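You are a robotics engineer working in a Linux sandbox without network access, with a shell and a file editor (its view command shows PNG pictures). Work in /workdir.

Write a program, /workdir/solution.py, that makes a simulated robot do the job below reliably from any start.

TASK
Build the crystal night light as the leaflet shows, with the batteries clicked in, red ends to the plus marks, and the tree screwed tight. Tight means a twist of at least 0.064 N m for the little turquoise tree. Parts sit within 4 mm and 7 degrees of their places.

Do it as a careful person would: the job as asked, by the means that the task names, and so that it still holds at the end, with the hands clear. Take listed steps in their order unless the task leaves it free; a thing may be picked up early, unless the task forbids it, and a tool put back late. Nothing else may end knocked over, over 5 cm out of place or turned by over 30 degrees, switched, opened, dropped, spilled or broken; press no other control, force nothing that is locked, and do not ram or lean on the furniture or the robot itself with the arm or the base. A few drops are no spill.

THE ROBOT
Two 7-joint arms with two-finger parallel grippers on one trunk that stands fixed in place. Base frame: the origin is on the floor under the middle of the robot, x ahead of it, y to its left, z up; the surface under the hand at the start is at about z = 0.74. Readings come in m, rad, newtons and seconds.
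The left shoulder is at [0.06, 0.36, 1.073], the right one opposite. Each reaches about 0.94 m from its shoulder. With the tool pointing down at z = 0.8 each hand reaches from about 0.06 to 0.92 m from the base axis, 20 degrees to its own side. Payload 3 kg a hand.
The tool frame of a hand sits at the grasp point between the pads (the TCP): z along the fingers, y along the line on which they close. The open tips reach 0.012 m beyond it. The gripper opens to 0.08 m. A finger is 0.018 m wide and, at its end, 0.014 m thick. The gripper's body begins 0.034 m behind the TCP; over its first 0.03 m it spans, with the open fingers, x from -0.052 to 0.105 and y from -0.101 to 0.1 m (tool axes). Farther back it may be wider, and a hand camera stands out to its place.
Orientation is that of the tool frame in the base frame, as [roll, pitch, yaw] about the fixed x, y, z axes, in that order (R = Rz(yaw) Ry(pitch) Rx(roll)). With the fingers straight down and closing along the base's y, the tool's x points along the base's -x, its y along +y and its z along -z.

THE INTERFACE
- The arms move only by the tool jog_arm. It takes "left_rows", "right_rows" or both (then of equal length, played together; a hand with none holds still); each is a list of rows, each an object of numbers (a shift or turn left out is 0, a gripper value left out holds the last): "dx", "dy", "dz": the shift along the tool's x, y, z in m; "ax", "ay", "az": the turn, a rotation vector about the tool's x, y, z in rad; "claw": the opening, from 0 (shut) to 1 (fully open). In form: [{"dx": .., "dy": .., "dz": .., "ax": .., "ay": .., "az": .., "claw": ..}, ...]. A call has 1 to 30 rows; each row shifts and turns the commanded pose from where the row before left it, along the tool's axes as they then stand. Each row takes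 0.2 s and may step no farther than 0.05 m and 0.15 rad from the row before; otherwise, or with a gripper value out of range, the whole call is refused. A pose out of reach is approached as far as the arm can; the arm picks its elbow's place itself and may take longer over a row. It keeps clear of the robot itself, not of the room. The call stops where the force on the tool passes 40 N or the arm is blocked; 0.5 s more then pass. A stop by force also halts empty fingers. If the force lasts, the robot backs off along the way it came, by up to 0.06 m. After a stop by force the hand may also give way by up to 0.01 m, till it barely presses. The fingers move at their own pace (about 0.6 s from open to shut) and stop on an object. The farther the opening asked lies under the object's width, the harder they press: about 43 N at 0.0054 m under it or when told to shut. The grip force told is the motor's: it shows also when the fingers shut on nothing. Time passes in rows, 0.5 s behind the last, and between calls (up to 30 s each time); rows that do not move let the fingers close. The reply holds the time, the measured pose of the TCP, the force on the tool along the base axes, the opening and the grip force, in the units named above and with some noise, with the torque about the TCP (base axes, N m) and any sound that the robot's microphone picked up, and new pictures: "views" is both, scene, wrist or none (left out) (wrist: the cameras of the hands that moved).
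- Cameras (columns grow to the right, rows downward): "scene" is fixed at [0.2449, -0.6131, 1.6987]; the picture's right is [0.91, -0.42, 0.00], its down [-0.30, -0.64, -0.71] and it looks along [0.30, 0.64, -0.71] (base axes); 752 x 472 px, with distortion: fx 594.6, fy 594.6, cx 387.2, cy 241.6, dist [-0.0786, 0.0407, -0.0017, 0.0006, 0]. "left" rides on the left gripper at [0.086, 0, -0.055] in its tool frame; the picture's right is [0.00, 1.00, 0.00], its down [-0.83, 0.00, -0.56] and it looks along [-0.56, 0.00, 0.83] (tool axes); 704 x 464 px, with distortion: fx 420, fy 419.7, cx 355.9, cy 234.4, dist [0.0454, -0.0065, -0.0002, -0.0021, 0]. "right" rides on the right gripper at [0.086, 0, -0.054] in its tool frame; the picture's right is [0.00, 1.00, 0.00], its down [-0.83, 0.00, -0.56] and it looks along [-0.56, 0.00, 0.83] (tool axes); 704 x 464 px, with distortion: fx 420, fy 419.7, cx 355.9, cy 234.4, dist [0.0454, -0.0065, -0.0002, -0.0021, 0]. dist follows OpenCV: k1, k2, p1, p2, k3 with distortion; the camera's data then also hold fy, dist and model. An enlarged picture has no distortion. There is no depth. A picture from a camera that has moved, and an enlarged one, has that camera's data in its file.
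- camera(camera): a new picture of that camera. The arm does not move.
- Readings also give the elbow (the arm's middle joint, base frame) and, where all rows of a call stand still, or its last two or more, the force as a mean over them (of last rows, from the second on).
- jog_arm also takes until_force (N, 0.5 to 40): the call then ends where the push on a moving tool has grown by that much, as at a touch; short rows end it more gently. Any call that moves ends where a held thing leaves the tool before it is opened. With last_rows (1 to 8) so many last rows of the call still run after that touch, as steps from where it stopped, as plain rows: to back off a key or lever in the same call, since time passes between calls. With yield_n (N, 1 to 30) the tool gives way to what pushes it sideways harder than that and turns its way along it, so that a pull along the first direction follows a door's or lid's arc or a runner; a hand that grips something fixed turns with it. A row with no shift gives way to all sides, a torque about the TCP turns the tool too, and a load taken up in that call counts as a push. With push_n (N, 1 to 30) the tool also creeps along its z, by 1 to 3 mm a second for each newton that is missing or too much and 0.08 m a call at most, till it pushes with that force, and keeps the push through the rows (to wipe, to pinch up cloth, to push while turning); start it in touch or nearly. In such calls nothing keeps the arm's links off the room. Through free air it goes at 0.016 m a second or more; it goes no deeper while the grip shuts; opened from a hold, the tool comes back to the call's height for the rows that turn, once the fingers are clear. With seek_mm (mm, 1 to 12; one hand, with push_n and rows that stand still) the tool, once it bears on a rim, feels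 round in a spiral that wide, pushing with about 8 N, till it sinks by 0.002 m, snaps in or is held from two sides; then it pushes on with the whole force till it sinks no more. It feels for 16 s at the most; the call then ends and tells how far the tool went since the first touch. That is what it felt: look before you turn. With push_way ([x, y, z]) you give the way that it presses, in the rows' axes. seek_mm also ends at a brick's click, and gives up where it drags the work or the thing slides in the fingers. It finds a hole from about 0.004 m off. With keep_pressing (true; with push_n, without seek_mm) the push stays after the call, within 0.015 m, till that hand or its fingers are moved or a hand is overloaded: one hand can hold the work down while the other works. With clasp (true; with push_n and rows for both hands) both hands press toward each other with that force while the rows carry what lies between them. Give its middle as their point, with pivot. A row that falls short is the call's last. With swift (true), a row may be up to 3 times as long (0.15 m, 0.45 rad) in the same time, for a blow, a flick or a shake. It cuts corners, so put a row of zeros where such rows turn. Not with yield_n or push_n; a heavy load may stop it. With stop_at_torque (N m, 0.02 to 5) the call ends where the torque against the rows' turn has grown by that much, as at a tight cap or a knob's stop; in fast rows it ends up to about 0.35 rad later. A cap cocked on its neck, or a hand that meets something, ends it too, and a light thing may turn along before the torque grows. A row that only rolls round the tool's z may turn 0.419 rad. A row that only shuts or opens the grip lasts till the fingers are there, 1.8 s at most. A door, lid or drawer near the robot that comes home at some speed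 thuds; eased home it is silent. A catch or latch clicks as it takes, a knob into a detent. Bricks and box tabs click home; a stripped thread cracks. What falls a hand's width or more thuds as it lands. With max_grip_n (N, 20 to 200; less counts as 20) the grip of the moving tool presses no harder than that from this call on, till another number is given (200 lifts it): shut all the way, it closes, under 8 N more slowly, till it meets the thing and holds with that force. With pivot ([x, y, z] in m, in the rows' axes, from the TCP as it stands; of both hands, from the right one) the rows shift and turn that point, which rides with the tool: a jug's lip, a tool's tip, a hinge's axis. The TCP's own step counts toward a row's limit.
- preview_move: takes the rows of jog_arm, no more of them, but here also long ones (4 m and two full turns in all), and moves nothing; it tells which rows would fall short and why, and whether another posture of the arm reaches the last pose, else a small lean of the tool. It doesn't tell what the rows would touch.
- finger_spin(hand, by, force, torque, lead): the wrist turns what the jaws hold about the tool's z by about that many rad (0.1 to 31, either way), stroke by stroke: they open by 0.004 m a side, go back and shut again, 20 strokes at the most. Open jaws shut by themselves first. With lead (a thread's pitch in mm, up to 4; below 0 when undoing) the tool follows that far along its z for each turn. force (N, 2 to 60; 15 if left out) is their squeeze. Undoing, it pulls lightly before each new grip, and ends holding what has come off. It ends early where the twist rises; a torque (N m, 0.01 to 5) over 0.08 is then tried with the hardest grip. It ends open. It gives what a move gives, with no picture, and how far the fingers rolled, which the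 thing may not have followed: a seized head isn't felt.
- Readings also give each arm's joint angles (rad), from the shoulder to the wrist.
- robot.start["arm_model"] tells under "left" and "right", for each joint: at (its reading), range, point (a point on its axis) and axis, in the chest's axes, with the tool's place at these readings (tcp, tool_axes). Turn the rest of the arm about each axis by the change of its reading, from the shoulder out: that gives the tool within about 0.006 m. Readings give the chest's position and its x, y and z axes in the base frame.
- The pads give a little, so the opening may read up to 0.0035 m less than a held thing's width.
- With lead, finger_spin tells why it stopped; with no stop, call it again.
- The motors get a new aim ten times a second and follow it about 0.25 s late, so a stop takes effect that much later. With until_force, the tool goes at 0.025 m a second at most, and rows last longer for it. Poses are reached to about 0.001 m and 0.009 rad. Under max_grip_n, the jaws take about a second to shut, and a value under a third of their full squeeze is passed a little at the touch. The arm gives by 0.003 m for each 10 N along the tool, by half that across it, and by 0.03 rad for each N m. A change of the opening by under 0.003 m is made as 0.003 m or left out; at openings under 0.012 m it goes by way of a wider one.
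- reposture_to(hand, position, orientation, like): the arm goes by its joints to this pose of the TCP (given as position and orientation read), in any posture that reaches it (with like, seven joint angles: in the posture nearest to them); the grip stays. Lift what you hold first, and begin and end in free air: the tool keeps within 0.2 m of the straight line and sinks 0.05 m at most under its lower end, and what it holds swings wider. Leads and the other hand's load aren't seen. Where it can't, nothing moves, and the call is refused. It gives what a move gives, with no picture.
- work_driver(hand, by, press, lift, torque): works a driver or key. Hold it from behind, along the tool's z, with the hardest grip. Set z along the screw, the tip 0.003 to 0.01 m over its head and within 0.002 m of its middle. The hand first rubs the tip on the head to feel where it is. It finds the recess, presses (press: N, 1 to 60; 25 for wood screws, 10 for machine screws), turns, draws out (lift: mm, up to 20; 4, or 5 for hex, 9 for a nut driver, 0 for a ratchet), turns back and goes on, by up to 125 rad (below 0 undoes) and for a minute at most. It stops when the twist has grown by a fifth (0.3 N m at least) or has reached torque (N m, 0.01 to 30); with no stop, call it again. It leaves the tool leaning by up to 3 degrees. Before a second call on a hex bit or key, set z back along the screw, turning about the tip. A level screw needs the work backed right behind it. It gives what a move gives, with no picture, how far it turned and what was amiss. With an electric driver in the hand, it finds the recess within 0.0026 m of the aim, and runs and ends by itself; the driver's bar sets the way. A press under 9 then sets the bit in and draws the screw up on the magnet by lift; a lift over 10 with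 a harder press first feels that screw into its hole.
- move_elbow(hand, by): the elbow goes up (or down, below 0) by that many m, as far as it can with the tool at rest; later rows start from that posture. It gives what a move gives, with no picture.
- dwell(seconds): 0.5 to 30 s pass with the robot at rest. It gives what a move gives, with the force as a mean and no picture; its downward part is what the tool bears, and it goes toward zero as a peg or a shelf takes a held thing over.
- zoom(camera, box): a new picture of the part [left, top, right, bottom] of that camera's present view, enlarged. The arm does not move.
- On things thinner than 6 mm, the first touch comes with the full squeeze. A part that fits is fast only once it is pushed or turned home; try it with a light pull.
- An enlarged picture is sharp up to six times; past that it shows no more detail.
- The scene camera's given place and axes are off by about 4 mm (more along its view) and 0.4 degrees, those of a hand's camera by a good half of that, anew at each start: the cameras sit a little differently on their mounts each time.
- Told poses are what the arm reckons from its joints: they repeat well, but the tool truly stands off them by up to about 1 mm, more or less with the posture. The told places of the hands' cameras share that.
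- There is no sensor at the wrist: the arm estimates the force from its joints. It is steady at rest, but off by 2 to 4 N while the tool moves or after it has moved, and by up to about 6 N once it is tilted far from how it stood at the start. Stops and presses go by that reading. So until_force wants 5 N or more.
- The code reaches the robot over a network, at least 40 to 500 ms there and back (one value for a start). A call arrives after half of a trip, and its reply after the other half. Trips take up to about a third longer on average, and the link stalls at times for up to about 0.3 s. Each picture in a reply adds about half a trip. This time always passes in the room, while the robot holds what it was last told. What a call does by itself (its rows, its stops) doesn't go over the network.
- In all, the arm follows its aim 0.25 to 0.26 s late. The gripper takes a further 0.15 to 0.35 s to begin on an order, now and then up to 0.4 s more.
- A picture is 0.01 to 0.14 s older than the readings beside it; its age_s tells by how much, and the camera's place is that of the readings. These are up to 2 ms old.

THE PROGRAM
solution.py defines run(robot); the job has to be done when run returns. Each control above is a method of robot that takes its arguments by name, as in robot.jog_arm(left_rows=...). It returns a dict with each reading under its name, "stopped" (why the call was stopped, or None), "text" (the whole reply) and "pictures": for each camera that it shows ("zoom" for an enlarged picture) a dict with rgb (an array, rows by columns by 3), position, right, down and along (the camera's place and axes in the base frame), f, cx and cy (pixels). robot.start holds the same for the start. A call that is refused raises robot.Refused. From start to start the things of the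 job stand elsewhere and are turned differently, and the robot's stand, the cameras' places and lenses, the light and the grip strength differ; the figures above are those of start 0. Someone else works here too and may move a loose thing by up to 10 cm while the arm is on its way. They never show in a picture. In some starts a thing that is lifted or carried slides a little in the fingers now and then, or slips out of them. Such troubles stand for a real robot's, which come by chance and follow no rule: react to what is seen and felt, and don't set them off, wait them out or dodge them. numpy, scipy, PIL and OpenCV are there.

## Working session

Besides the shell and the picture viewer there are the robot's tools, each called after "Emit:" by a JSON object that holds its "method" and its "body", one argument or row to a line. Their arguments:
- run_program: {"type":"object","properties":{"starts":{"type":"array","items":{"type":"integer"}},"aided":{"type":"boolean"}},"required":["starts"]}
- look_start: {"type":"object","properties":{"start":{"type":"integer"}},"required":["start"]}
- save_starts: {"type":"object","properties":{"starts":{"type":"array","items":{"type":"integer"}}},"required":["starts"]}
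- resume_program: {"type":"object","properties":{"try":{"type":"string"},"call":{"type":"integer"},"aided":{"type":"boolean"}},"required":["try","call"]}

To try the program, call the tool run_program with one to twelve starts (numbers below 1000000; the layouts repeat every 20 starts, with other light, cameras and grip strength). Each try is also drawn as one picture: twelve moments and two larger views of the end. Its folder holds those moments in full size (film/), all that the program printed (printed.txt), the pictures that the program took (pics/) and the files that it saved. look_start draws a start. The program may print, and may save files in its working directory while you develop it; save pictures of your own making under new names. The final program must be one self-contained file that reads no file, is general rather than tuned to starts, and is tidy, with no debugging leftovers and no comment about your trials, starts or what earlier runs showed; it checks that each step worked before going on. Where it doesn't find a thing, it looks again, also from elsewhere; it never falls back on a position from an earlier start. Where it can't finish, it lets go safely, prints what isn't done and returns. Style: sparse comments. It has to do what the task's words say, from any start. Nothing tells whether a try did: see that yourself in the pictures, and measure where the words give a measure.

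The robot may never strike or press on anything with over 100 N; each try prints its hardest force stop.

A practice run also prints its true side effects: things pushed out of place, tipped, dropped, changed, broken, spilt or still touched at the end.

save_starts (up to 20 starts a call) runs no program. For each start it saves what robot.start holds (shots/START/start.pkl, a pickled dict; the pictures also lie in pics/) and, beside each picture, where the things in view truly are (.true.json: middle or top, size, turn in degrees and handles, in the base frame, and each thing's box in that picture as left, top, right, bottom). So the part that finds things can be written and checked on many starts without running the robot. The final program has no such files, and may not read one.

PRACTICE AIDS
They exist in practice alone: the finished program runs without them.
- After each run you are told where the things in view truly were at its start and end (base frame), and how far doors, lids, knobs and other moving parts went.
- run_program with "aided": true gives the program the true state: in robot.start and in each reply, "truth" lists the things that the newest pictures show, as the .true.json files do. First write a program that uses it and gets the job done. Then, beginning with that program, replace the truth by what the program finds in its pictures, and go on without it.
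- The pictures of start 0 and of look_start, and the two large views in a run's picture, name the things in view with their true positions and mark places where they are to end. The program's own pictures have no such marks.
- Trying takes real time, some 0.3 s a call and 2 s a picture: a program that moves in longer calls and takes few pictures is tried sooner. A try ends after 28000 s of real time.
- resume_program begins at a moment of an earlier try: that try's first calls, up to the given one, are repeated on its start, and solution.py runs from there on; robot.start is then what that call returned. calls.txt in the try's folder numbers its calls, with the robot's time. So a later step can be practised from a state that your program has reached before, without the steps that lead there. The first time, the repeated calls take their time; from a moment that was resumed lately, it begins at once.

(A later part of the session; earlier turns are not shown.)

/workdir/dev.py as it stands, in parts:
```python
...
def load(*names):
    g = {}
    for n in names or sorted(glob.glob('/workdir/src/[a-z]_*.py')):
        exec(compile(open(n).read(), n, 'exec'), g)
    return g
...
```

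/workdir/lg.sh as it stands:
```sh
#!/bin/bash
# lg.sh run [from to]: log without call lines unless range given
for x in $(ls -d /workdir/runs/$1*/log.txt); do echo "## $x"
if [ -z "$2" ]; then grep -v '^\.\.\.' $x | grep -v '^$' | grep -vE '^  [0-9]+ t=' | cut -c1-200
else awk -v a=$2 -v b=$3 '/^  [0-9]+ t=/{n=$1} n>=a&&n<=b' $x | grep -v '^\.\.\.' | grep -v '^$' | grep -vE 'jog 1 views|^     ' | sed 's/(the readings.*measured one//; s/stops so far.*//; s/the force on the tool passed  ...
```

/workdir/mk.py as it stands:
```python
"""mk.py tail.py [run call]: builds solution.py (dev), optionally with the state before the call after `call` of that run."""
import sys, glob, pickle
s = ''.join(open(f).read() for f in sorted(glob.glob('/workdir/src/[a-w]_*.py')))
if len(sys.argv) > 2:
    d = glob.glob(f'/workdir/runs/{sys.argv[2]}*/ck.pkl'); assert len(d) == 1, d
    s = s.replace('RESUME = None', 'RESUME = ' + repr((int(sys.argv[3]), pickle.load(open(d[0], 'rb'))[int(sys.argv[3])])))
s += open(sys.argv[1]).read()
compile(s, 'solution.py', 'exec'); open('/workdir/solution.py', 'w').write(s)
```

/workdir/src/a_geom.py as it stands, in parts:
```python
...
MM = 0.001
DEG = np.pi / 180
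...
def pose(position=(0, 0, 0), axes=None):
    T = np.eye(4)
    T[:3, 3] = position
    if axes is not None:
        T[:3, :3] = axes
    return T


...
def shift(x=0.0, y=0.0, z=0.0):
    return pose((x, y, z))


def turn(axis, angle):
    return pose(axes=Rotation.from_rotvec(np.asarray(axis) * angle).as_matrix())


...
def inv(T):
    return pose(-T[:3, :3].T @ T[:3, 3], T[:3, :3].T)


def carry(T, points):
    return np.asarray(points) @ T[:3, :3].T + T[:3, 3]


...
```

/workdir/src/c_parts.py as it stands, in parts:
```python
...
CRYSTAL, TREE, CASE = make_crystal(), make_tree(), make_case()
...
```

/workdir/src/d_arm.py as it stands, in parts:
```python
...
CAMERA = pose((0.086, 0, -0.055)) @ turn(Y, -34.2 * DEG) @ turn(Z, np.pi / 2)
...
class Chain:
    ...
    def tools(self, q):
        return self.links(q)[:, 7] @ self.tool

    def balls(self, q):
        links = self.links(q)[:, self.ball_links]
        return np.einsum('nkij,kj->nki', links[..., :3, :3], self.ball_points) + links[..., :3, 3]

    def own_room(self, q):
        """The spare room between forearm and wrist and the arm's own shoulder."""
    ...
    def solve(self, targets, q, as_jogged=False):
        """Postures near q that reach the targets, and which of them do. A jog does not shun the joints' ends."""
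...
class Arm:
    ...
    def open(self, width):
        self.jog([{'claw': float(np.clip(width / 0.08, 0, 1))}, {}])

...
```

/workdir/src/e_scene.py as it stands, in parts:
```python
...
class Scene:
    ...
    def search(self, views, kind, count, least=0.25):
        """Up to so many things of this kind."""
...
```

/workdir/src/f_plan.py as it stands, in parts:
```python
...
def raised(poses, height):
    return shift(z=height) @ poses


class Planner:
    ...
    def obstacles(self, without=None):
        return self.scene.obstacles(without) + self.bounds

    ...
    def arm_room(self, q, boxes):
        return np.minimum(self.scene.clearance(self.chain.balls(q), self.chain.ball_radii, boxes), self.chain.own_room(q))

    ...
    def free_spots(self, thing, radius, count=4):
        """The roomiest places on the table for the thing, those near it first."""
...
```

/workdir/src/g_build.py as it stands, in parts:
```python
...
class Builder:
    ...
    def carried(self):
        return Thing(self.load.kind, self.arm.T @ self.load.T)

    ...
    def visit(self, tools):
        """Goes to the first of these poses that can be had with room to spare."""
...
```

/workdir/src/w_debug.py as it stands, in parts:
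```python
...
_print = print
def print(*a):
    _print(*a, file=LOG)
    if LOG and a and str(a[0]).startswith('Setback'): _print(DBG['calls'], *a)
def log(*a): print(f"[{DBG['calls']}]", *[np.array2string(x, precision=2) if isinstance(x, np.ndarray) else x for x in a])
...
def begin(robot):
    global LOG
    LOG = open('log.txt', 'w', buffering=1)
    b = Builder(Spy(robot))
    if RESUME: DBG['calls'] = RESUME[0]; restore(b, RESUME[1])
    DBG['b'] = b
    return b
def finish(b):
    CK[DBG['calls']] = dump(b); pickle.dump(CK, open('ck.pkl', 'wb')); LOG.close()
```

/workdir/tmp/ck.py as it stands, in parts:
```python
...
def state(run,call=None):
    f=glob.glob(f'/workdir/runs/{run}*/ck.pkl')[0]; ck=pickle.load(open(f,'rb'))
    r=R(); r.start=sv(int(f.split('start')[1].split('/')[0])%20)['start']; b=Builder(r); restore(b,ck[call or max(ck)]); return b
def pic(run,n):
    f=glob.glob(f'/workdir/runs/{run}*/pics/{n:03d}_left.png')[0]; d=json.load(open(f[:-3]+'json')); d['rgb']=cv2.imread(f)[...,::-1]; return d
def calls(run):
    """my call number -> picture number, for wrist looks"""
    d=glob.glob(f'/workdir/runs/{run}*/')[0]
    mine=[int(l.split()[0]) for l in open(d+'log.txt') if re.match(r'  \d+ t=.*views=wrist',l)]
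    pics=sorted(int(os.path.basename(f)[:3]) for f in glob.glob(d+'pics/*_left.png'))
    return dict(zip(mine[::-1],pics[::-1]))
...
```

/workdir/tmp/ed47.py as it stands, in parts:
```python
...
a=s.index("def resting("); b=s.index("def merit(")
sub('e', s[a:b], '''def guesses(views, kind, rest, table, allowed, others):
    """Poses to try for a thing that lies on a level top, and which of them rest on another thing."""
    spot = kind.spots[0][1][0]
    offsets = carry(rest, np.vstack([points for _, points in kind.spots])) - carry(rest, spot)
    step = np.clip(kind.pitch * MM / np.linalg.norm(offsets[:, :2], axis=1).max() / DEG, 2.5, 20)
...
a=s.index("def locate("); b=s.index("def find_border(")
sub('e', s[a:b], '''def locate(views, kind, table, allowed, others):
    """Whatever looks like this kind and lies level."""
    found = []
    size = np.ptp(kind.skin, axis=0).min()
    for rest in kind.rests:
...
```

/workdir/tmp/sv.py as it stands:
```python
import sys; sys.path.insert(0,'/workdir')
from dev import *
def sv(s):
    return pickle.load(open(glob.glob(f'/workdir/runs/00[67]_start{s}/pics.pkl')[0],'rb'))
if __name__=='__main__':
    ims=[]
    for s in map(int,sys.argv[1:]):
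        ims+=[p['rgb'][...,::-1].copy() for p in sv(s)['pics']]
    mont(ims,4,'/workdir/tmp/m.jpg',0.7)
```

```bash
cd /workdir && W=190 ./lg.sh 038_start55 430 545 | grep -vE 'upright|rep L0.*way=[0-9.]+ +$' | cut -c1-190 | head -110
```

```text
## /workdir/runs/038_start55/log.txt
  430 t=838.6 jog L7 until=9 p=[683.9 419.4 899.7] F=[ 0.  -3.9 -0.5] w=39.0 g=0    
  431 t=840.3 jog L3 max_g=70 p=[683.8 419.4 899.8] F=[-1.4 -3.5  0.1] w=23.7 g=29    
  432 t=841.7 jog L4  p=[683.7 419.3 914.3] F=[-0.1 -2.2 -4.2] w=23.7 g=29    
  433 t=842.8 jog L2  p=[683.4 419.8 938.8] F=[-1.3 -1.9 -3.8] w=23.7 g=29    
  434 t=843.6 jog L1 views=wrist p=[683.5 419.7 938.8] F=[-1.4 -1.8 -3.9] w=23.7 g=29    
[434] load case 0.95 [ 0.47  0.03 -0.02 -0.09 -0.11 -0.12] 
  439 t=854.6 rep L0  p=[ 527.   414.5 1213. ] F=[ 1.5 -1.4 -1.8] w=23.7 g=29 dq=0.66 WALL=-15 q=0.49,-0.58,-0.32,2.44,1.96,-0.28,-0.44 way=0.40 stopped: the arm was blocked (forearm on some
Setback: the arm was stopped: stopped (left hand): the arm was blocked (forearm on something outside); the commanded pose is now the measured one
[440] reposture_to REFUSED it found no way there; nothing moved
  441 t=856.9 rep L0  p=[ 594.   348.4 1266.2] F=[ 0.6 -2.6 -2. ] w=23.7 g=29  WALL=11 q=0.42,-0.46,-0.24,2.35,1.66,0.07,-0.33 way=0.35  hardest press of base, trunk or arm so far: 57 N 
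  442 t=858.1 rep L0  p=[ 622.5  261.8 1281. ] F=[ 0.4 -0.5 -2.8] w=23.7 g=29  q=0.39,-0.36,-0.20,2.25,1.34,0.39,-0.22 way=0.33  hardest press of base, trunk or arm so far: 57 N 
  443 t=859.6 rep L0  p=[ 617.5  187.4 1249.8] F=[-0.4  0.1 -3.3] w=23.7 g=29  q=0.39,-0.26,-0.18,2.16,1.03,0.71,-0.11 way=0.32  hardest press of base, trunk or arm so far: 57 N 
  444 t=861.6 rep L0  p=[ 587.1  153.4 1191. ] F=[-0.7 -1.3 -2.4] w=23.7 g=29  q=0.38,-0.15,-0.16,2.07,0.72,1.04,0.01 way=0.33  hardest press of base, trunk or arm so far: 57 N 
  445 t=862.9 rep L0  p=[ 546.9  169.6 1132.8] F=[ 1.4 -2.7 -2.9] w=23.7 g=29  q=0.37,-0.04,-0.14,1.97,0.43,1.38,0.11 way=0.34  hardest press of base, trunk or arm so far: 57 N 
  446 t=864.2 rep L0  p=[ 508.9  226.4 1100. ] F=[ 0.2 -2.9 -3.8] w=23.7 g=29  q=0.37,0.07,-0.14,1.87,0.13,1.72,0.21 way=0.34  hardest press of base, trunk or arm so far: 57 N 
  447 t=865.3 rep L0  p=[ 508.6  226.  1069.7] F=[ 2.3 -3.1 -3.7] w=23.7 g=29  q=0.36,0.09,-0.13,1.92,0.13,1.65,0.20 way=0.07  hardest press of base, trunk or arm so far: 57 N 
  448 t=866.1 jog L1 views=wrist p=[ 508.6  226.  1069.6] F=[ 2.6 -3.3 -3.7] w=23.7 g=30    hardest press of base, trunk or arm so far: 57 N 
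  449 t=868.3 rep L0  p=[ 687.9  266.4 1075.3] F=[ 1.8 -4.7 -4.9] w=23.7 g=29  q=0.13,0.60,0.00,1.15,0.05,1.81,0.13 way=0.78  hardest press of base, trunk or arm so far: 57 N 
  450 t=869.2 jog L1 views=wrist p=[ 688.3  266.3 1075.1] F=[ 0.6 -2.6 -4.8] w=23.7 g=29    hardest press of base, trunk or arm so far: 57 N 
  451 t=871.0 rep L0  p=[ 618.   -55.2 1074.9] F=[ 0.4 -2.4 -3.8] w=23.7 g=29  q=0.51,0.92,0.14,0.62,0.14,1.95,0.65 way=0.53  hardest press of base, trunk or arm so far: 57 N 
  452 t=872.6 jog L1 views=wrist p=[ 618.4  -54.5 1075. ] F=[-0.4 -2.5 -3. ] w=23.7 g=29    hardest press of base, trunk or arm so far: 57 N 
  453 t=875.1 rep L0  p=[ 509.4 -113.7 1069.3] F=[ 1.3 -2.5 -4.9] w=23.7 g=29  q=0.64,0.64,0.09,1.13,0.29,1.77,0.72 way=0.51  hardest press of base, trunk or arm so far: 57 N 
  454 t=875.9 jog L1 views=wrist p=[ 509.3 -113.9 1069.2] F=[ 1.2 -2.4 -4.7] w=23.7 g=29    hardest press of base, trunk or arm so far: 57 N 
[454] fallen crystal
  455 t=882.9 rep L0  p=[ 531.5  -23.9 1096.2] F=[ 0.9 -6.  -5.2] w=23.7 g=29  q=0.53,0.38,0.09,1.46,0.23,1.63,-0.13 way=0.85  hardest press of base, trunk or arm so far: 57 N 
  456 t=884.8 rep L0  p=[ 527.6   73.4 1110.4] F=[ 0.  -4.2 -5.1] w=23.7 g=29  q=0.39,0.12,0.10,1.78,0.17,1.48,-0.97 way=0.85  hardest press of base, trunk or arm so far: 57 N 
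  457 t=886.8 rep L0  p=[ 498.2  168.5 1107.7] F=[ 0.7 -3.  -1.3] w=23.7 g=30  q=0.33,-0.14,0.04,2.11,0.12,1.33,-1.84 way=0.86  hardest press of base, trunk or arm so far: 57 N 
  458 t=889.5 rep L0  p=[ 449.6  252.2 1086. ] F=[ 1.6 -1.8 -3.5] w=23.7 g=29  q=0.22,-0.40,0.02,2.44,0.06,1.19,-2.69 way=0.85  hardest press of base, trunk or arm so far: 57 N 
  459 t=892.2 rep L0  p=[ 389.7  318.5 1044.5] F=[-0.8 -2.2 -4.7] w=23.7 g=29  q=0.17,-0.67,-0.04,2.76,-0.03,1.04,-3.51 way=0.82  hardest press of base, trunk or arm so far: 57 N 
  460 t=893.6 rep L0  p=[390.1 317.9 945.4] F=[ 0.3 -3.1 -2.3] w=23.7 g=29  q=0.16,-0.46,-0.04,2.90,-0.03,0.70,-3.52 way=0.35  hardest press of base, trunk or arm so far: 57 N 
  461 t=894.4 jog L1 views=wrist p=[390.  318.  945.3] F=[ 0.5 -2.8 -2.4] w=23.7 g=29    hardest press of base, trunk or arm so far: 57 N 
[461] load case 0.94 [ 0.38  0.02 -0.03 -0.38  1.35 -0.86] 
  462 t=896.0 jog L4 until=12 p=[389.6 318.2 929.1] F=[ 0.2 -1.5 -1.8] w=23.7 g=30    hardest press of base, trunk or arm so far: 57 N 
  463 t=902.2 jog L27 until=6 p=[389.  318.8 899.8] F=[ 1.  -2.2 -2. ] w=23.7 g=29   row 27: touch hardest press of base, trunk or arm so far: 57 N 
  464 t=903.5 jog L2  p=[389.1 318.7 899.8] F=[ 1.  -2.2  0.6] w=35.5 g=0    hardest press of base, trunk or arm so far: 57 N 
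  465 t=905.3 jog L6  p=[389.2 318.  919.8] F=[ 1.  -1.1  0.2] w=35.5 g=0    hardest press of base, trunk or arm so far: 57 N 
  466 t=906.6 jog L3  p=[389.9 318.6 960.2] F=[ 1.1 -2.4 -0.9] w=35.5 g=0  ELBOW=38 room=39 q=0.17,-0.49,-0.05,2.87,-0.05,0.79,-3.51  hardest press of base, trunk or arm so far: 57 N 
  467 t=907.4 jog L1 views=wrist p=[389.8 318.7 959.6] F=[ 0.9 -2.  -0.3] w=35.5 g=0    hardest press of base, trunk or arm so far: 57 N 
[467] inspect case False [0.87] [-1.05  0.46 -0.    0.    0.    0.17]
  468 t=909.8 rep L0  p=[ 436.4  296.5 1007. ] F=[ 0.4 -3.8  0.1] w=35.5 g=0  q=0.16,-0.35,0.00,2.59,0.00,1.04,-2.57 way=0.95  hardest press of base, trunk or arm so far: 57 N 
  469 t=911.9 rep L0  p=[ 473.2  265.8 1056.1] F=[ 0.1 -2.5 -1.3] w=35.5 g=0  q=0.17,-0.21,0.04,2.30,0.04,1.30,-1.61 way=0.95  hardest press of base, trunk or arm so far: 57 N 
  470 t=914.0 rep L0  p=[ 497.7  231.5 1103.9] F=[-0.1 -3.1 -1.6] w=35.5 g=0  q=0.14,-0.07,0.10,2.02,0.09,1.55,-0.67 way=0.95  hardest press of base, trunk or arm so far: 57 N 
  471 t=916.1 rep L0  p=[ 511.8  195.7 1151.2] F=[ 0.  -2.2 -2. ] w=35.5 g=0  q=0.16,0.06,0.13,1.75,0.13,1.80,0.29 way=0.96  hardest press of base, trunk or arm so far: 57 N 
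  472 t=916.9 jog L1 views=wrist p=[ 511.8  195.8 1151.1] F=[ 0.  -2.  -1.7] w=35.5 g=0    hardest press of base, trunk or arm so far: 57 N 
[472] glance False
Setback: no crystal is seen
  473 t=919.6 rep L0  p=[ 431.1  335.3 1186.5] F=[ 0.9 -2.6 -3.7] w=35.5 g=0  q=0.05,-0.33,0.00,2.08,0.02,1.78,0.05 way=0.39  hardest press of base, trunk or arm so far: 57 N 
  474 t=921.1 jog L1 views=wrist p=[ 430.8  336.  1186.5] F=[-0.2 -1.7 -3.2] w=35.5 g=0    hardest press of base, trunk or arm so far: 57 N 
  475 t=923.1 rep L0  p=[ 609.5  376.  1192.9] F=[ 1.  -3.6  0.2] w=35.5 g=0  q=0.01,0.16,-0.04,1.50,-0.00,1.76,-0.03 way=0.58  hardest press of base, trunk or arm so far: 57 N 
  476 t=923.9 jog L1 views=wrist p=[ 609.3  376.  1192.9] F=[ 1.  -3.6  0.3] w=35.5 g=0    hardest press of base, trunk or arm so far: 57 N 
  477 t=925.7 rep L0  p=[ 569.8   54.8 1186.7] F=[ 2.7 -2.4 -0.6] w=35.5 g=0  q=0.47,0.38,0.00,1.22,0.18,1.89,0.50 way=0.53  hardest press of base, trunk or arm so far: 57 N 
  478 t=926.5 jog L1 views=wrist p=[ 571.    55.8 1186.2] F=[ 1.8 -3.1 -1.5] w=35.5 g=0    hardest press of base, trunk or arm so far: 57 N 
  479 t=928.2 rep L0  p=[ 430.2   -4.1 1186.7] F=[ 1.2 -3.5 -1.3] w=35.5 g=0  q=0.59,0.06,0.09,1.67,0.24,1.71,0.68 way=0.45  hardest press of base, trunk or arm so far: 57 N 
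  480 t=929.0 jog L1 views=wrist p=[ 430.9   -3.8 1186.4] F=[ 1.1 -3.4 -1.5] w=35.5 g=0    hardest press of base, trunk or arm so far: 57 N 
  481 t=933.3 rep L0  p=[ 511.9  195.6 1151.1] F=[ 0.6 -0.9  0.5] w=35.5 g=0 dq=0.17 q=0.36,0.07,-0.08,1.74,0.14,1.81,0.28 way=0.39  hardest press of base, trunk or arm so far: 57 N 
  482 t=934.9 jog L1 views=wrist p=[ 511.8  195.6 1151.1] F=[ 0.6 -1.3  0.8] w=35.5 g=0    hardest press of base, trunk or arm so far: 57 N 
[482] glance False
[482] == take crystal 2.7 [568.47 132.27 817.29] lean 20 0.013900000000000001 0.029900000000000003
  483 t=937.2 rep L0  p=[579.5 124.8 914.7] F=[-0.3 -3.4 -0.1] w=35.5 g=0  q=0.43,0.45,0.01,1.82,-0.06,1.23,0.03 way=0.58  hardest press of base, trunk or arm so far: 57 N 
  484 t=938.1 rep L0  p=[580.  124.3 884.8] F=[ 1.8 -3.2 -0.3] w=35.5 g=0  q=0.43,0.49,0.01,1.83,-0.06,1.17,0.04 way=0.06  hardest press of base, trunk or arm so far: 57 N 
  485 t=939.4 jog L2  p=[579.7 124.5 884.6] F=[ 1.4 -2.8 -0.8] w=29.4 g=0    hardest press of base, trunk or arm so far: 57 N 
  486 t=940.2 jog L1 views=wrist p=[579.7 124.5 884.7] F=[ 1.4 -3.  -0.9] w=29.4 g=0    hardest press of base, trunk or arm so far: 57 N 
[486] inspect crystal True [0.83] [-0.78 -0.08  1.2  -1.62 -2.37 49.33]
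[486] == take crystal 2.5 [567.7  132.19 818.49] lean 20 0.013900000000000001 0.029900000000000003
  487 t=941.6 rep L0  p=[577.8 123.3 885.5] F=[ 0.7 -1.  -0.4] w=29.4 g=0  q=0.47,0.48,-0.01,1.85,-0.08,1.15,-0.14 way=0.17  hardest press of base, trunk or arm so far: 57 N 
  488 t=942.7 jog L2  p=[577.9 123.6 885.4] F=[ 0.2 -0.4 -0.3] w=29.4 g=0    hardest press of base, trunk or arm so far: 57 N 
  489 t=943.5 jog L1 views=wrist p=[577.9 123.6 885.4] F=[ 0.2 -0.3 -0.4] w=29.4 g=0    hardest press of base, trunk or arm so far: 57 N 
[489] inspect crystal True [0.86] [ 0.31 -0.06 -1.34  0.24  1.94 -0.2 ]
  490 t=945.5 jog L6  p=[574.5 127.7 852.2] F=[ 0.6 -2.8 -0.1] w=29.4 g=0    hardest press of base, trunk or arm so far: 57 N 
  491 t=946.3 jog L1 views=wrist p=[574.3 127.3 853. ] F=[ 0.7 -2.5  0.4] w=29.4 g=0    hardest press of base, trunk or arm so far: 57 N 
[491] inspect crystal True [0.88] [-0.01  0.01 -0.06  0.25  0.32  0.06]
  492 t=948.1 jog L5 until=9 p=[573.1 127.9 840.3] F=[ 0.9 -2.   1.1] w=29.4 g=0    hardest press of base, trunk or arm so far: 57 N 
  493 t=950.1 jog L7 until=9 p=[570.3 130.7 825.5] F=[ 1.3 -2.8 -0.4] w=29.4 g=0    hardest press of base, trunk or arm so far: 57 N 
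  494 t=951.8 jog L3 max_g=40 p=[570.5 130.8 825.8] F=[-0.2 -1.7 -0.3] w=13.1 g=30    hardest press of base, trunk or arm so far: 57 N 
  495 t=953.2 jog L4  p=[570.1 130.7 840.8] F=[-0.4 -4.8 -2.8] w=13.1 g=29    hardest press of base, trunk or arm so far: 57 N 
  496 t=954.3 jog L2  p=[570.  130.6 866.1] F=[ 1.6 -3.9 -3. ] w=13.1 g=29    hardest press of base, trunk or arm so far: 57 N 
  497 t=955.1 jog L1 views=wrist p=[570.1 130.6 865.9] F=[ 1.7 -3.8 -2.7] w=13.1 g=29    hardest press of base, trunk or arm so far: 57 N 
[497] load crystal 0.52 [ 0.25  0.09 -0.22  0.02 -2.46  0.05] 15
  498 t=956.2 rep L0  p=[569.8 130.4 868.4] F=[ 1.  -2.2 -3.6] w=13.1 g=29  q=0.45,0.50,-0.01,1.86,-0.07,1.15,-0.14 way=0.01  hardest press of base, trunk or arm so far: 57 N 
  499 t=957.1 jog L1 views=wrist p=[569.9 130.5 868.3] F=[ 0.7 -2.3 -3.4] w=13.1 g=29    hardest press of base, trunk or arm so far: 57 N 
[499] load crystal 0.55 [ 0.08  0.11 -0.11  0.02 -2.35  0.04] 15
[499] carrier 0.93 [-0.59  0.13  0.    0.    0.   -0.11]
  500 t=958.8 jog L4  p=[569.8 130.8 842.3] F=[ 0.7 -2.6  3.1] w=13.1 g=29    hardest press of base, trunk or arm so far: 57 N 
  501 t=959.6 jog L1 views=wrist p=[569.8 130.8 842.5] F=[ 1.  -2.6  2.9] w=13.1 g=29    hardest press of base, trunk or arm so far: 57 N 
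[501] load crystal 0.42 [ 0.09  0.03 -0.07  0.2  -1.46  0.37] 15
[501] carrier 0.91 [ 0.09  0.16  0.    0.    0.   -0.04]
  502 t=961.1 jog L3 until=7 p=[569.1 131.  839.3] F=[ 0.3 -3.1 -0.6] w=13.1 g=29    hardest press of base, trunk or arm so far: 57 N 
  503 t=962.4 jog L3 until=7 p=[569.1 130.7 836.6] F=[ 1.2 -1.8 -0.1] w=13.1 g=28    hardest press of base, trunk or arm so far: 57 N 
  504 t=964.8 jog L9 until=7 p=[569.4 130.6 826. ] F=[ 2.  -2.7  3.2] w=13.1 g=29    hardest press of base, trunk or arm so far: 57 N 
[504] height [-0.09 -0.32 -0.49]
  505 t=967.9 jog L12 push_=12 p=[569.9 130.5 826. ] F=[-2.  -0.9 12.7] w=13.1 g=29    hardest press of base, trunk or arm so far: 57 N 
[505] height [ 0.41 -0.42 -0.49]
  506 t=969.7 jog L2  p=[569.5 130.6 825.9] F=[ 1.5 -1.8 -0.4] w=23.0 g=0    hardest press of base, trunk or arm so far: 57 N 
  507 t=971.6 jog L6  p=[573.1 128.6 841.3] F=[-2.1 -3.7 -2.6] w=23.0 g=0    hardest press of base, trunk or arm so far: 57 N 
  508 t=972.8 jog L3  p=[577.4 123.8 884.5] F=[ 1.4 -1.  -1.4] w=23.0 g=0    hardest press of base, trunk or arm so far: 57 N 
  509 t=973.6 jog L1 views=wrist p=[577.4 123.8 884.3] F=[ 1.5 -1.  -1.3] w=23.0 g=0    hardest press of base, trunk or arm so far: 57 N 
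[509] seated crystal 0.82 [ 0.36 -0.45  0.    0.    0.    0.37]
  510 t=974.7 rep L0  p=[577.2 123.8 913.3] F=[ 1.3 -3.3 -2.4] w=23.0 g=0  q=0.45,0.45,0.00,1.83,-0.07,1.22,-0.14 way=0.05  hardest press of base, trunk or arm so far: 57 N 
  511 t=976.4 rep L0  p=[ 511.1  196.2 1150.7] F=[ 0.9 -3.1 -1.9] w=23.0 g=0  q=0.23,0.06,0.05,1.75,0.14,1.80,0.28 way=0.58  hardest press of base, trunk or arm so far: 57 N 
  512 t=977.2 jog L1 views=wrist p=[ 511.3  195.8 1150.7] F=[ 1.  -2.5 -1.5] w=23.0 g=0    hardest press of base, trunk or arm so far: 57 N 
[512] glance False
  513 t=979.0 rep L0  p=[566.7 168.6 962. ] F=[ 0.5 -2.  -1.9] w=23.0 g=0  q=0.29,0.40,0.02,1.76,0.14,1.49,0.26 way=0.34  hardest press of base, trunk or arm so far: 57 N 
  514 t=979.9 jog L1 views=wrist p=[566.5 168.6 962.2] F=[ 0.8 -2.2 -2.4] w=23.0 g=0    hardest press of base, trunk or arm so far: 57 N 
[514] carrier 0.92 [0.03 0.21 0.   0.   0.   0.13]
[514] == take case 1.9 [389.61 318.26 822.  ] lean 10 0.0232 0.0392
  515 t=983.6 rep L0  p=[395.6 318.8 960.2] F=[ 2.9 -2.3  0.5] w=23.0 g=0  q=0.12,-0.38,-0.01,2.75,0.02,0.94,0.10 way=0.98  hardest press of base, trunk or arm so far: 57 N 
  516 t=985.1 jog L2  p=[394.9 318.3 960. ] F=[ 2.5 -3.3 -1. ] w=39.0 g=0    hardest press of base, trunk or arm so far: 57 N 
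  517 t=985.9 jog L1 views=wrist p=[394.9 318.3 960. ] F=[ 2.4 -3.1 -1.1] w=39.0 g=0    hardest press of base, trunk or arm so far: 57 N 
[517] inspect case False [0.89] [-0.49  0.21 -0.    0.    0.   -0.06]
```

View /workdir/runs/038_start55/film.png

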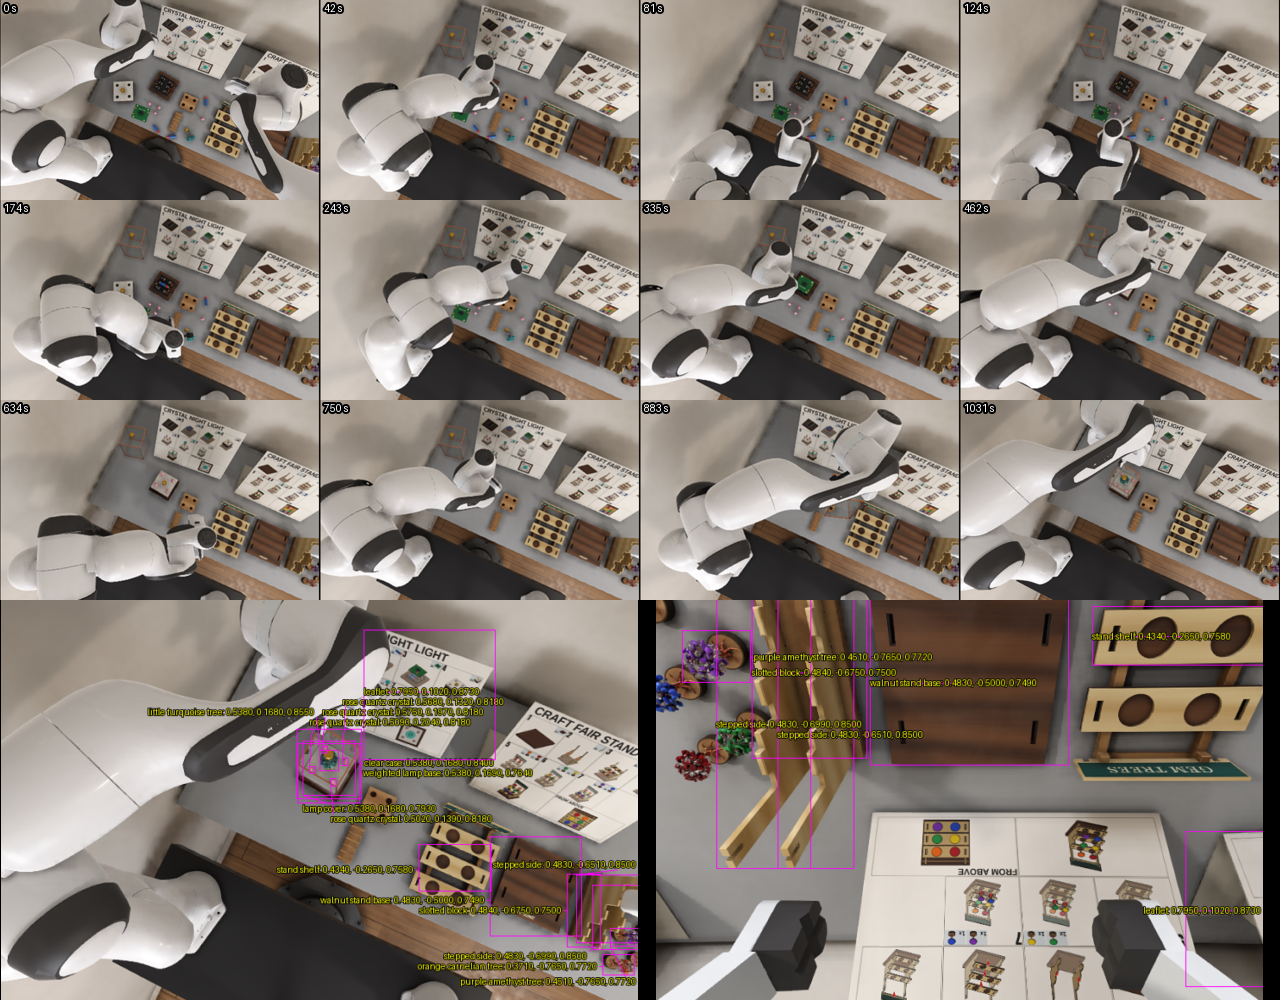

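```bash
cd /workdir && W=200 ./lg.sh 038_start55 434 439 | cut -c1-200; echo; grep -hE " rep .*dq=0\.[2-9]| rep .*dq=[1-9]" runs/0{29,31,34,35,36,37}_*/log.txt | cut -c1-170 | head -40; grep -h "hardest press" runs/0{29,31,34,35,36,37}_*/log.txt | sed 's/.*hardest/hardest/' | sort | uniq -c; grep -c "WALL=" runs/0{29,31,34,35,36,37}_*/log.txt | grep -v ":0"
```

```text
## /workdir/runs/038_start55/log.txt
  434 t=843.6 jog L1 views=wrist p=[683.5 419.7 938.8] F=[-1.4 -1.8 -3.9] w=23.7 g=29    
[434] load case 0.95 [ 0.47  0.03 -0.02 -0.09 -0.11 -0.12] 
  435 t=847.2 rep L0  p=[ 677.6  431.4 1103. ] F=[-0.2 -2.9 -4.2] w=23.7 g=30  q=-0.12,0.23,-0.00,1.67,0.02,1.28,-0.93 way=0.43  
  436 t=848.8 rep L0  p=[ 593.1  253.2 1118.2] F=[ 1.2 -2.6 -3.6] w=23.7 g=29  q=-0.02,-0.08,0.11,2.08,0.43,1.11,-0.72 way=0.41  
  437 t=850.6 rep L0  p=[ 628.4  272.9 1228.8] F=[ 1.  -1.5 -1. ] w=23.7 g=29  q=0.00,-0.29,0.07,2.24,1.17,0.62,-0.65 way=0.73  
  438 t=852.7 rep L0  p=[ 573.3  387.8 1242.7] F=[ 0.2 -1.1 -0.9] w=23.7 g=29  q=0.10,-0.48,-0.03,2.41,1.88,0.12,-0.57 way=0.71  
  439 t=854.6 rep L0  p=[ 527.   414.5 1213. ] F=[ 1.5 -1.4 -1.8] w=23.7 g=29 dq=0.66 WALL=-15 q=0.49,-0.58,-0.32,2.44,1.96,-0.28,-0.44 way=0.40 stopped: the arm was blocked (forearm on something outs
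Setback: the arm was stopped: stopped (left hand): the arm was blocked (forearm on something outside); the commanded pose is now the measured one
[440] reposture_to REFUSED it found no way there; nothing moved

  4 t=8.7 rep L0  p=[ 488.5  330.  1326. ] F=[ 0.3  0.4 -0.2] w=80.0 g=0 dq=0.20 q=0.20,0.02,-0.19,1.33,0.12,2.27,0.03 way=0.84  
  567 t=1150.4 rep L0  p=[ 774.6  468.8 1208.4] F=[ 0.7 -3.1 -4.3] w=23.7 g=29 dq=0.20 q=-0.15,0.78,0.00,0.54,-0.00,1.81,-0.79 way=0.76  
  4 t=7.7 rep L0  p=[ 488.6  330.7 1326.2] F=[-0.5  1.4 -2.8] w=80.0 g=0 dq=0.21 q=0.18,0.02,-0.17,1.33,0.12,2.27,0.04 way=0.84  
  28 t=51.5 rep L0  p=[427.9 200.6 915.9] F=[ 1.6  1.8 -2.3] w=80.0 g=0 dq=0.45 q=0.80,-0.01,-0.43,2.48,0.14,1.00,0.27 way=0.67  
  179 t=310.0 rep L0  p=[463.1 439.4 862.9] F=[ 2.5 -1.8  0.1] w=37.2 g=0 dq=0.24 q=0.04,0.03,-0.23,2.69,0.01,0.42,-0.75 way=0.68  
  267 t=451.9 rep L0  p=[289.6 138.6 826.2] F=[1.3 1.1 0.6] w=23.1 g=0 dq=0.22 q=0.52,-0.01,0.25,2.88,0.25,0.44,0.38 way=0.68  
  270 t=456.3 rep L0  p=[289.6 137.9 826.2] F=[1.3 2.5 0. ] w=30.0 g=0 dq=0.24 q=0.52,-0.01,0.25,2.87,0.18,0.45,0.27 way=0.10  
  293 t=575.0 rep L0  p=[350.  181.2 825.5] F=[0.  1.9 1.2] w=23.2 g=0 dq=0.28 q=0.36,0.02,0.19,2.84,-0.46,0.39,-0.76 way=0.70  
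  4 t=7.6 rep L0  p=[ 488.6  331.6 1325.4] F=[ 1.3 -2.7  0.6] w=79.9 g=0 dq=0.20 q=0.20,0.02,-0.19,1.34,0.12,2.27,0.03 way=0.84  
  169 t=295.8 rep L0  p=[480.6 360.3 862.2] F=[-1.3 -1.5  2.6] w=29.2 g=0 dq=0.20 q=0.20,0.05,-0.20,2.66,0.03,0.43,0.36 way=0.68  
  284 t=483.6 rep L0  p=[ 511.5  196.  1151. ] F=[ 0.8 -1.7  0.4] w=23.3 g=0 dq=0.21 q=0.41,0.06,-0.13,1.75,0.14,1.81,0.28 way=0.68  
  4 t=8.2 rep L0  p=[ 488.5  331.3 1327.1] F=[ 1.  -1.2  0.9] w=79.9 g=0 dq=0.24 q=0.17,0.03,-0.16,1.32,0.12,2.28,0.03 way=0.85  
  146 t=276.3 rep L0  p=[ 510.8  196.2 1151.2] F=[ 1.4 -0.4 -0.2] w=29.0 g=0 dq=0.24 q=0.43,0.06,-0.15,1.75,0.14,1.80,0.28 way=0.79  
  299 t=550.3 rep L0  p=[ 510.8  195.8 1151.2] F=[ 1.3 -0.5 -1.3] w=23.4 g=0 dq=0.20 q=0.40,0.06,-0.11,1.75,0.14,1.81,0.28 way=0.83  
  5 t=9.3 rep L0  p=[ 487.7  331.2 1326.3] F=[-0.8 -0.7  1.8] w=80.0 g=0 dq=0.20 q=0.19,0.02,-0.19,1.33,0.12,2.27,0.03 way=0.84  
  31 t=61.9 rep L0  p=[ 511.1  195.7 1151.1] F=[0.4 0.1 0.3] w=80.0 g=0 dq=0.21 q=0.41,0.06,-0.12,1.75,0.14,1.81,0.28 way=0.85  
  210 t=366.5 rep L0  p=[ 510.3  195.1 1150.8] F=[0.5 0.5 1.7] w=23.2 g=0 dq=0.20 q=0.40,0.06,-0.12,1.75,0.14,1.81,0.28 way=0.65  
  4 t=7.7 rep L0  p=[ 488.7  331.1 1326.7] F=[ 2.2 -0.3  0.1] w=80.0 g=0 dq=0.23 q=0.17,0.02,-0.16,1.33,0.12,2.27,0.03 way=0.84  
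  133 t=255.4 rep L0  p=[ 464.3  152.5 1033.3] F=[ 1.4 -0.4  0.7] w=18.2 g=0 dq=0.29 q=0.33,-0.01,0.02,2.16,0.30,1.40,-0.49 way=0.80  
  257 t=489.6 rep L0  p=[444.8 401.9 862.6] F=[0.5 0.2 1. ] w=29.1 g=0 dq=0.29 q=0.18,-0.03,-0.29,2.77,-0.02,0.41,0.12 way=0.68  stops so far: 2, the hardest at 40 N
  316 t=594.3 rep L0  p=[249.6  72.9 825. ] F=[3.2 1.3 0.6] w=23.4 g=0 dq=0.29 q=0.69,0.02,0.28,2.90,-0.02,0.22,-2.08 way=0.78  stops so far: 2, the hardest at 40 N
  4 t=9.3 rep L0  p=[ 487.7  330.5 1326. ] F=[0.  1.2 0.1] w=80.0 g=0 dq=0.24 q=0.15,0.02,-0.14,1.33,0.12,2.27,0.04 way=0.84  
  112 t=237.1 rep L0  p=[441.2 235.7 849.7] F=[ 1.1  0.6 -1.4] w=13.3 g=24 dq=0.20 q=-0.56,0.19,0.53,2.78,-1.12,-0.19,-0.02 way=0.83  
  162 t=337.8 rep L0  p=[434.6 459.6 863.4] F=[0.6 0.8 0.9] w=29.5 g=0 dq=0.20 q=-0.05,0.02,-0.20,2.65,-0.04,0.64,-0.14 way=0.58  
  276 t=466.4 rep L0  p=[403.5 232.6 833.8] F=[ 0.4 -1.2 -2.9] w=30.2 g=0 dq=0.26 q=-0.16,0.04,0.49,2.81,-0.26,0.34,-2.29 way=0.85  
  5 t=8.9 rep L0  p=[ 488.3  331.6 1327.1] F=[-0.5 -0.8 -0.8] w=80.0 g=0 dq=0.24 q=0.16,0.02,-0.16,1.33,0.12,2.27,0.03 way=0.84  
  4 t=7.4 rep L0  p=[ 488.7  331.6 1325.5] F=[-0.3 -1.5 -0.7] w=80.0 g=0 dq=0.21 q=0.19,0.03,-0.19,1.33,0.12,2.27,0.04 way=0.84  
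  5 t=9.3 rep L0  p=[ 488.5  330.8 1326.4] F=[-3.8  0.3  0.2] w=80.0 g=0 dq=0.22 q=0.18,0.02,-0.17,1.33,0.12,2.27,0.04 way=0.84  
  4 t=7.1 rep L0  p=[ 488.5  330.9 1326.2] F=[-1.   0.9 -0.6] w=79.9 g=0 dq=0.23 q=0.17,0.03,-0.16,1.33,0.12,2.27,0.03 way=0.84  
  4 t=7.8 rep L0  p=[ 488.2  331.3 1326.1] F=[-0.9  1.8 -1.1] w=80.0 g=0 dq=0.21 q=0.18,0.02,-0.18,1.33,0.12,2.27,0.04 way=0.84  
  5 t=9.5 rep L0  p=[ 488.8  331.1 1326.9] F=[-0.7 -0.4 -0.4] w=80.0 g=0 dq=0.25 q=0.14,0.03,-0.14,1.33,0.12,2.27,0.03 way=0.85  
  332 t=645.5 rep L0  p=[510.4   0.4 869.6] F=[-0.1  2.8 -0.1] w=36.9 g=0 dq=0.41 q=0.69,0.39,-0.01,2.11,-0.02,0.65,0.10 way=0.14 stopped: the held thing left the tool; t
  4 t=7.3 rep L0  p=[ 488.6  331.3 1326.2] F=[ 0.6 -2.6 -2.3] w=80.0 g=0 dq=0.26 q=0.13,0.02,-0.13,1.33,0.12,2.27,0.04 way=0.84  
  309 t=532.0 rep L0  p=[410.4 205.3 854.4] F=[ 0.9 -2.6 -0.1] w=30.1 g=0 dq=0.27 q=0.10,0.02,0.31,2.71,-0.05,0.53,-1.12 way=0.57  
  5 t=8.6 rep L0  p=[ 488.2  331.  1326.1] F=[-0.4  0.4 -1.4] w=80.1 g=0 dq=0.26 q=0.14,0.02,-0.14,1.33,0.12,2.27,0.04 way=0.84  
  301 t=490.5 rep L0  p=[431.6 133.5 964.4] F=[ 0.4  2.4 -0.9] w=23.1 g=0 dq=0.22 q=0.60,-0.02,0.07,2.37,-0.36,1.12,-0.21 way=0.65  
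  16 t=32.2 rep L0  p=[ 445.1  -34.7 1051.1] F=[ 2.6 -3.7 -1.5] w=80.0 g=0 dq=0.38 q=0.48,0.02,0.11,2.21,0.99,1.05,-0.26 way=0.83  
  163 t=300.4 rep L0  p=[402.9 277.5 954.8] F=[ 1.5 -4.   0. ] w=37.1 g=0 dq=0.31 q=0.06,0.03,-0.12,2.42,0.56,1.49,-0.05 way=0.49  
  336 t=596.3 rep L0  p=[430.4 155.2 963.2] F=[ 0.5 -1.2  1.5] w=23.0 g=0 dq=0.23 q=0.35,-0.05,0.19,2.38,-0.10,1.12,-0.21 way=0.67  
  142 t=267.6 rep L0  p=[ 408.7    5.9 1137.1] F=[-1.5 -1.   1.1] w=66.0 g=0 dq=0.24 q=0.50,-0.01,0.19,1.88,0.25,1.57,0.65 way=0.94  stops so far: 1, the hardest at 40 N
runs/034_start58/log.txt:1
```

```bash
cd /workdir/tmp && cat > t19.py <<'EOF'
from ck import *
import builtins
b=state('038_start55'); c=b.arm.chain
np.set_printoptions(precision=2)
builtins.print(c.low,c.high)
Q=[];D=[];L=[]
for f in glob.glob('/workdir/runs/0[23]*/log.txt'):
    for l in open(f):
        m=re.search(r' rep L0.* q=([-\d.,]+) way',l)
        if m and 'stopped' not in l and 'left the' not in l:
            Q.append([float(x) for x in m[1].split(',')]); d=re.search(r'dq=([\d.]+)',l); D.append(float(d[1]) if d else 0); L.append(f[14:26]+l[:150].rstrip())
Q=np.array(Q);D=np.array(D)
builtins.print(len(Q),'min',Q.min(0),'max',Q.max(0))
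for j in (3,4,5,6):
    builtins.print(j,np.sort(Q[:,j])[:12],np.sort(Q[:,j])[-12:])
for k in np.flatnonzero((D>0)&(np.abs(Q[:,1])>0.12)): builtins.print(L[k])
EOF
python t19.py | cut -c1-190
```

```text
[-2.86 -1.73 -2.86  0.1  -2.86 -0.58 -3.65] [2.86 1.73 2.86 3.04 2.86 3.12 2.08]
5108 min [-1.06 -0.97 -2.52  0.47 -2.81 -0.52 -3.62] max [2.77 1.12 1.02 2.98 2.81 2.28 2.  ]
3 [0.47 0.5  0.52 0.54 0.55 0.61 0.61 0.62 0.62 0.62 0.63 0.63] [2.97 2.98 2.98 2.98 2.98 2.98 2.98 2.98 2.98 2.98 2.98 2.98]
4 [-2.81 -2.79 -2.74 -2.62 -2.61 -2.6  -2.52 -2.5  -2.5  -2.49 -2.49 -2.48] [2.46 2.47 2.48 2.49 2.5  2.51 2.53 2.6  2.62 2.66 2.8  2.81]
5 [-0.52 -0.52 -0.52 -0.43 -0.42 -0.39 -0.38 -0.38 -0.36 -0.36 -0.35 -0.35] [2.27 2.27 2.27 2.27 2.27 2.27 2.27 2.27 2.27 2.27 2.27 2.28]
6 [-3.62 -3.58 -3.57 -3.53 -3.52 -3.51 -3.51 -3.45 -3.42 -3.39 -3.38 -3.37] [1.7  1.71 1.71 1.72 1.72 1.73 1.75 1.8  1.84 1.93 1.98 2.  ]
030_start40/  677 t=1344.0 rep L0  p=[ 776.3  476.9 1204.4] F=[ 0.9 -4.5 -4.5] w=23.5 g=28 dq=0.30 q=-0.18,0.75,0.03,0.61,-0.02,1.77,-0.94 way=0.63
031_start47/  112 t=237.1 rep L0  p=[441.2 235.7 849.7] F=[ 1.1  0.6 -1.4] w=13.3 g=24 dq=0.20 q=-0.56,0.19,0.53,2.78,-1.12,-0.19,-0.02 way=0.83
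029_start40/  567 t=1150.4 rep L0  p=[ 774.6  468.8 1208.4] F=[ 0.7 -3.1 -4.3] w=23.7 g=29 dq=0.20 q=-0.15,0.78,0.00,0.54,-0.00,1.81,-0.79 way=0.76
034_start59/  392 t=787.4 rep L0  p=[ 783.3  317.8 1208.9] F=[ 2.4 -0.4 -3.8] w=23.5 g=42 dq=0.18 q=0.05,0.77,0.04,0.55,-0.03,1.80,-0.83 way=0.57
029_start44/  392 t=824.9 rep L0  p=[ 781.8  383.7 1215.3] F=[ 2.   0.4 -2.5] w=23.8 g=26 dq=0.18 q=-0.05,0.78,0.04,0.52,-0.03,1.82,-1.69 way=0.35
025_start22/  407 t=737.8 rep L0  p=[ 314.3  430.3 1072.7] F=[ 1.3 -1.7 -1.5] w=26.4 g=0 dq=0.39 q=2.00,1.12,-2.45,2.73,0.55,1.57,1.71 way=0.76
```

```bash
cd /workdir/tmp && cat > t20.py <<'EOF'
from ck import *
import builtins
np.set_printoptions(precision=2)
b=state('038_start55',434); a=b.arm; c=a.chain
p=pic('038_start55',calls('038_start55')[434]); C=pose(p['position'],Rotation.from_matrix(np.column_stack([p['right'],p['down'],p['along']])).as_matrix())
T=C@inv(CAMERA); T[:3,3]=np.array([683.5,419.7,938.8])*MM
a.T=T; a.q=c.solve(T[None],np.array([[-0.08,0.35,-0.02,1.89,0.02,0.90,-0.95]]),True)[0][0]; a.width=0.0237
def swing(q):
    qs=np.linspace(a.q,q,21); builtins.print('swing',q,'room',(b.planner.arm_room(qs,b.planner.obstacles())/MM).round()); a.q=q; a.T=c.tools(q[None])[0]
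a.swing=swing
rng = np.random.default_rng(1)
spots = b.main.free_spots(b.carried(), 0.09); tools=[]
for s in spots:
    for yaw in rng.uniform(0, 6.28, 12):
        G = pose(s) @ turn(Z, yaw) @ turn(Y, 50 * DEG) @ shift(z=-0.07)
        G = raised(G, b.scene.table + 0.025 - carry(G, CASE.skin)[:, 2].min())
        tools.append(G @ inv(b.load.T))
b.visit(tools)
q=np.array([[0.49,-0.58,-0.32,2.44,1.96,-0.28,-0.44]])
builtins.print(b.scene.left, (c.balls(q)[0,:,1]+c.ball_radii).round(3), c.own_room(q))
EOF
python t20.py
```

```text
swing [-0.09  0.23 -0.03  1.67  0.03  1.29 -0.93] room [111. 115. 119. 300. 301. 303. 304. 305. 307. 308. 310. 311. 312. 314. 315. 316. 318. 319. 320. 322. 323.]
swing [-0.08 -0.08  0.17  2.08  0.44  1.11 -0.72] room [323. 321. 318. 316. 314. 311. 309. 306. 304. 301. 299. 296. 293. 290. 287. 284. 281. 278. 275. 272. 269.]
swing [ 0.16 -0.69 -0.1   2.57  2.61 -0.38 -0.51] room [269. 265. 262. 259. 255. 252. 248. 245. 241. 237. 233. 229. 225. 221. 217. 213. 204. 188. 174. 162.  27.]
swing [-0.83 -0.36  0.86  2.88  2.8   0.4  -0.49] room [ 27. 149. 146. 142. 137. 133. 127. 122. 116. 109. 103.  96.  89.  82.  74.  67.  61.  54.  47.  33.  29.]
0.536 [0.48 0.51 0.56 0.46 0.51 0.49 0.47 0.47 0.45 0.44 0.41 0.48 0.48] [0.2]
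```

```bash
cd /workdir && cat > tmp/x_leg.py <<'EOF'

def run(robot):
    b = begin(robot)
    a = b.arm; goal = np.array([0.16, -0.69, -0.1, 2.57, 2.61, -0.38, -0.51]); start = a.q
    try:
        for k in range(1, 7):
            q = start + (goal - start) * k / 6
            a.swing(q); _print(np.round(q, 2).tolist(), np.round(a.q - q, 2).tolist())
    except Exception as e: _print(e, np.round(a.q - q, 2).tolist())
    finish(b)
EOF
python mk.py tmp/x_leg.py 038_start55 438
```

```text
(no output)
```

Emit:
{"method": "resume_program", "body": {
  "try": "038_start55",
  "call": 438
}}

```text
start 55: the program ran to its end; ended at 858 s after 6 calls; force stops 0; side effects: none; picture: runs/039_start55/film.png
truly, at the start (base frame, m): weighted lamp base middle [0.538, 0.169, 0.764], turned -97.0 degrees; green lamp board middle [0.34, 0.225, 0.746], turned 94.0 degrees; lamp cover middle [0.409, 0.361, 0.775], turned -63.0 degrees; rose quartz crystal middle [0.411, 0.142, 0.759], turned 140.0 degrees; rose quartz crystal middle [0.409, 0.2, 0.759], turned -9.0 degrees; rose quartz crystal middle [0.374, 0.149, 0.759], turned 76.0 degrees; rose quartz crystal middle [0.453, -0.106, 0.759], turned 25.0 degrees; clear case middle [0.683, 0.419, 0.822], turned 12.0 degrees; blue battery middle [0.295, 0.108, 0.747], turned -118.0 degrees; blue battery middle [0.556, -0.087, 0.747], turned 27.0 degrees; blue battery middle [0.291, 0.013, 0.747], turned 121.0 degrees; little turquoise tree middle [0.34, -0.07, 0.761], turned 48.0 degrees; green sign middle [0.581, -0.265, 0.779], turned -90.0 degrees; stand shelf middle [0.512, -0.265, 0.758], turned -90.0 degrees; shelf rest middle [0.461, -0.265, 0.754], turned -90.0 degrees; stand shelf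 middle [0.434, -0.265, 0.758], turned -90.0 degrees
truly, at the end (base frame, m): weighted lamp base middle [0.538, 0.169, 0.764], turned -96.0 degrees; lamp cover middle [0.538, 0.168, 0.793], turned -96.0 degrees; rose quartz crystal middle [0.502, 0.139, 0.818], turned 174.0 degrees; rose quartz crystal middle [0.509, 0.204, 0.818], turned -66.0 degrees; rose quartz crystal middle [0.575, 0.198, 0.818], turned 114.0 degrees; rose quartz crystal middle [0.568, 0.132, 0.818], turned 54.0 degrees; clear case middle [0.704, 0.416, 0.822], turned 7.0 degrees; little turquoise tree middle [0.538, 0.168, 0.855], turned 78.0 degrees; stepped side middle [0.483, -0.651, 0.85], turned -90.0 degrees; stepped side middle [0.483, -0.699, 0.85], turned -90.0 degrees; walnut stand base middle [0.483, -0.5, 0.749], turned -90.0 degrees; slotted block middle [0.484, -0.675, 0.75], turned -90.0 degrees; purple amethyst tree middle [0.451, -0.765, 0.772], turned -90.0 degrees; stand shelf middle [0.434, -0.265, 0.758], turned -90.0 degrees; orange carnelian tree middle [0.371, -0.765, 0.772], turned -90.0 degrees; green sign middle [0.581, -0.265, 0.779], turned -90.0 degrees
[0.11, -0.52, -0.04, 2.44, 2.01, 0.03, -0.57] [-0.04, -0.0, 0.04, 0.0, 0.01, 0.02, 0.0]
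[0.12, -0.55, -0.06, 2.46, 2.13, -0.05, -0.56] [0.0, -0.0, -0.0, 0.0, -0.02, -0.0, 0.02]
[0.13, -0.59, -0.07, 2.49, 2.25, -0.13, -0.54] [-0.02, -0.0, 0.03, 0.02, -0.05, 0.01, 0.08]
[0.14, -0.62, -0.08, 2.52, 2.37, -0.22, -0.53] [0.02, -0.01, 0.01, 0.02, -0.12, -0.01, 0.14]
[0.15, -0.66, -0.09, 2.54, 2.49, -0.3, -0.52] [0.02, -0.0, -0.0, 0.01, -0.06, -0.0, 0.07]
[0.16, -0.69, -0.1, 2.57, 2.61, -0.38, -0.51] [-0.0, -0.0, 0.0, 0.0, -0.01, 0.0, 0.01]
```

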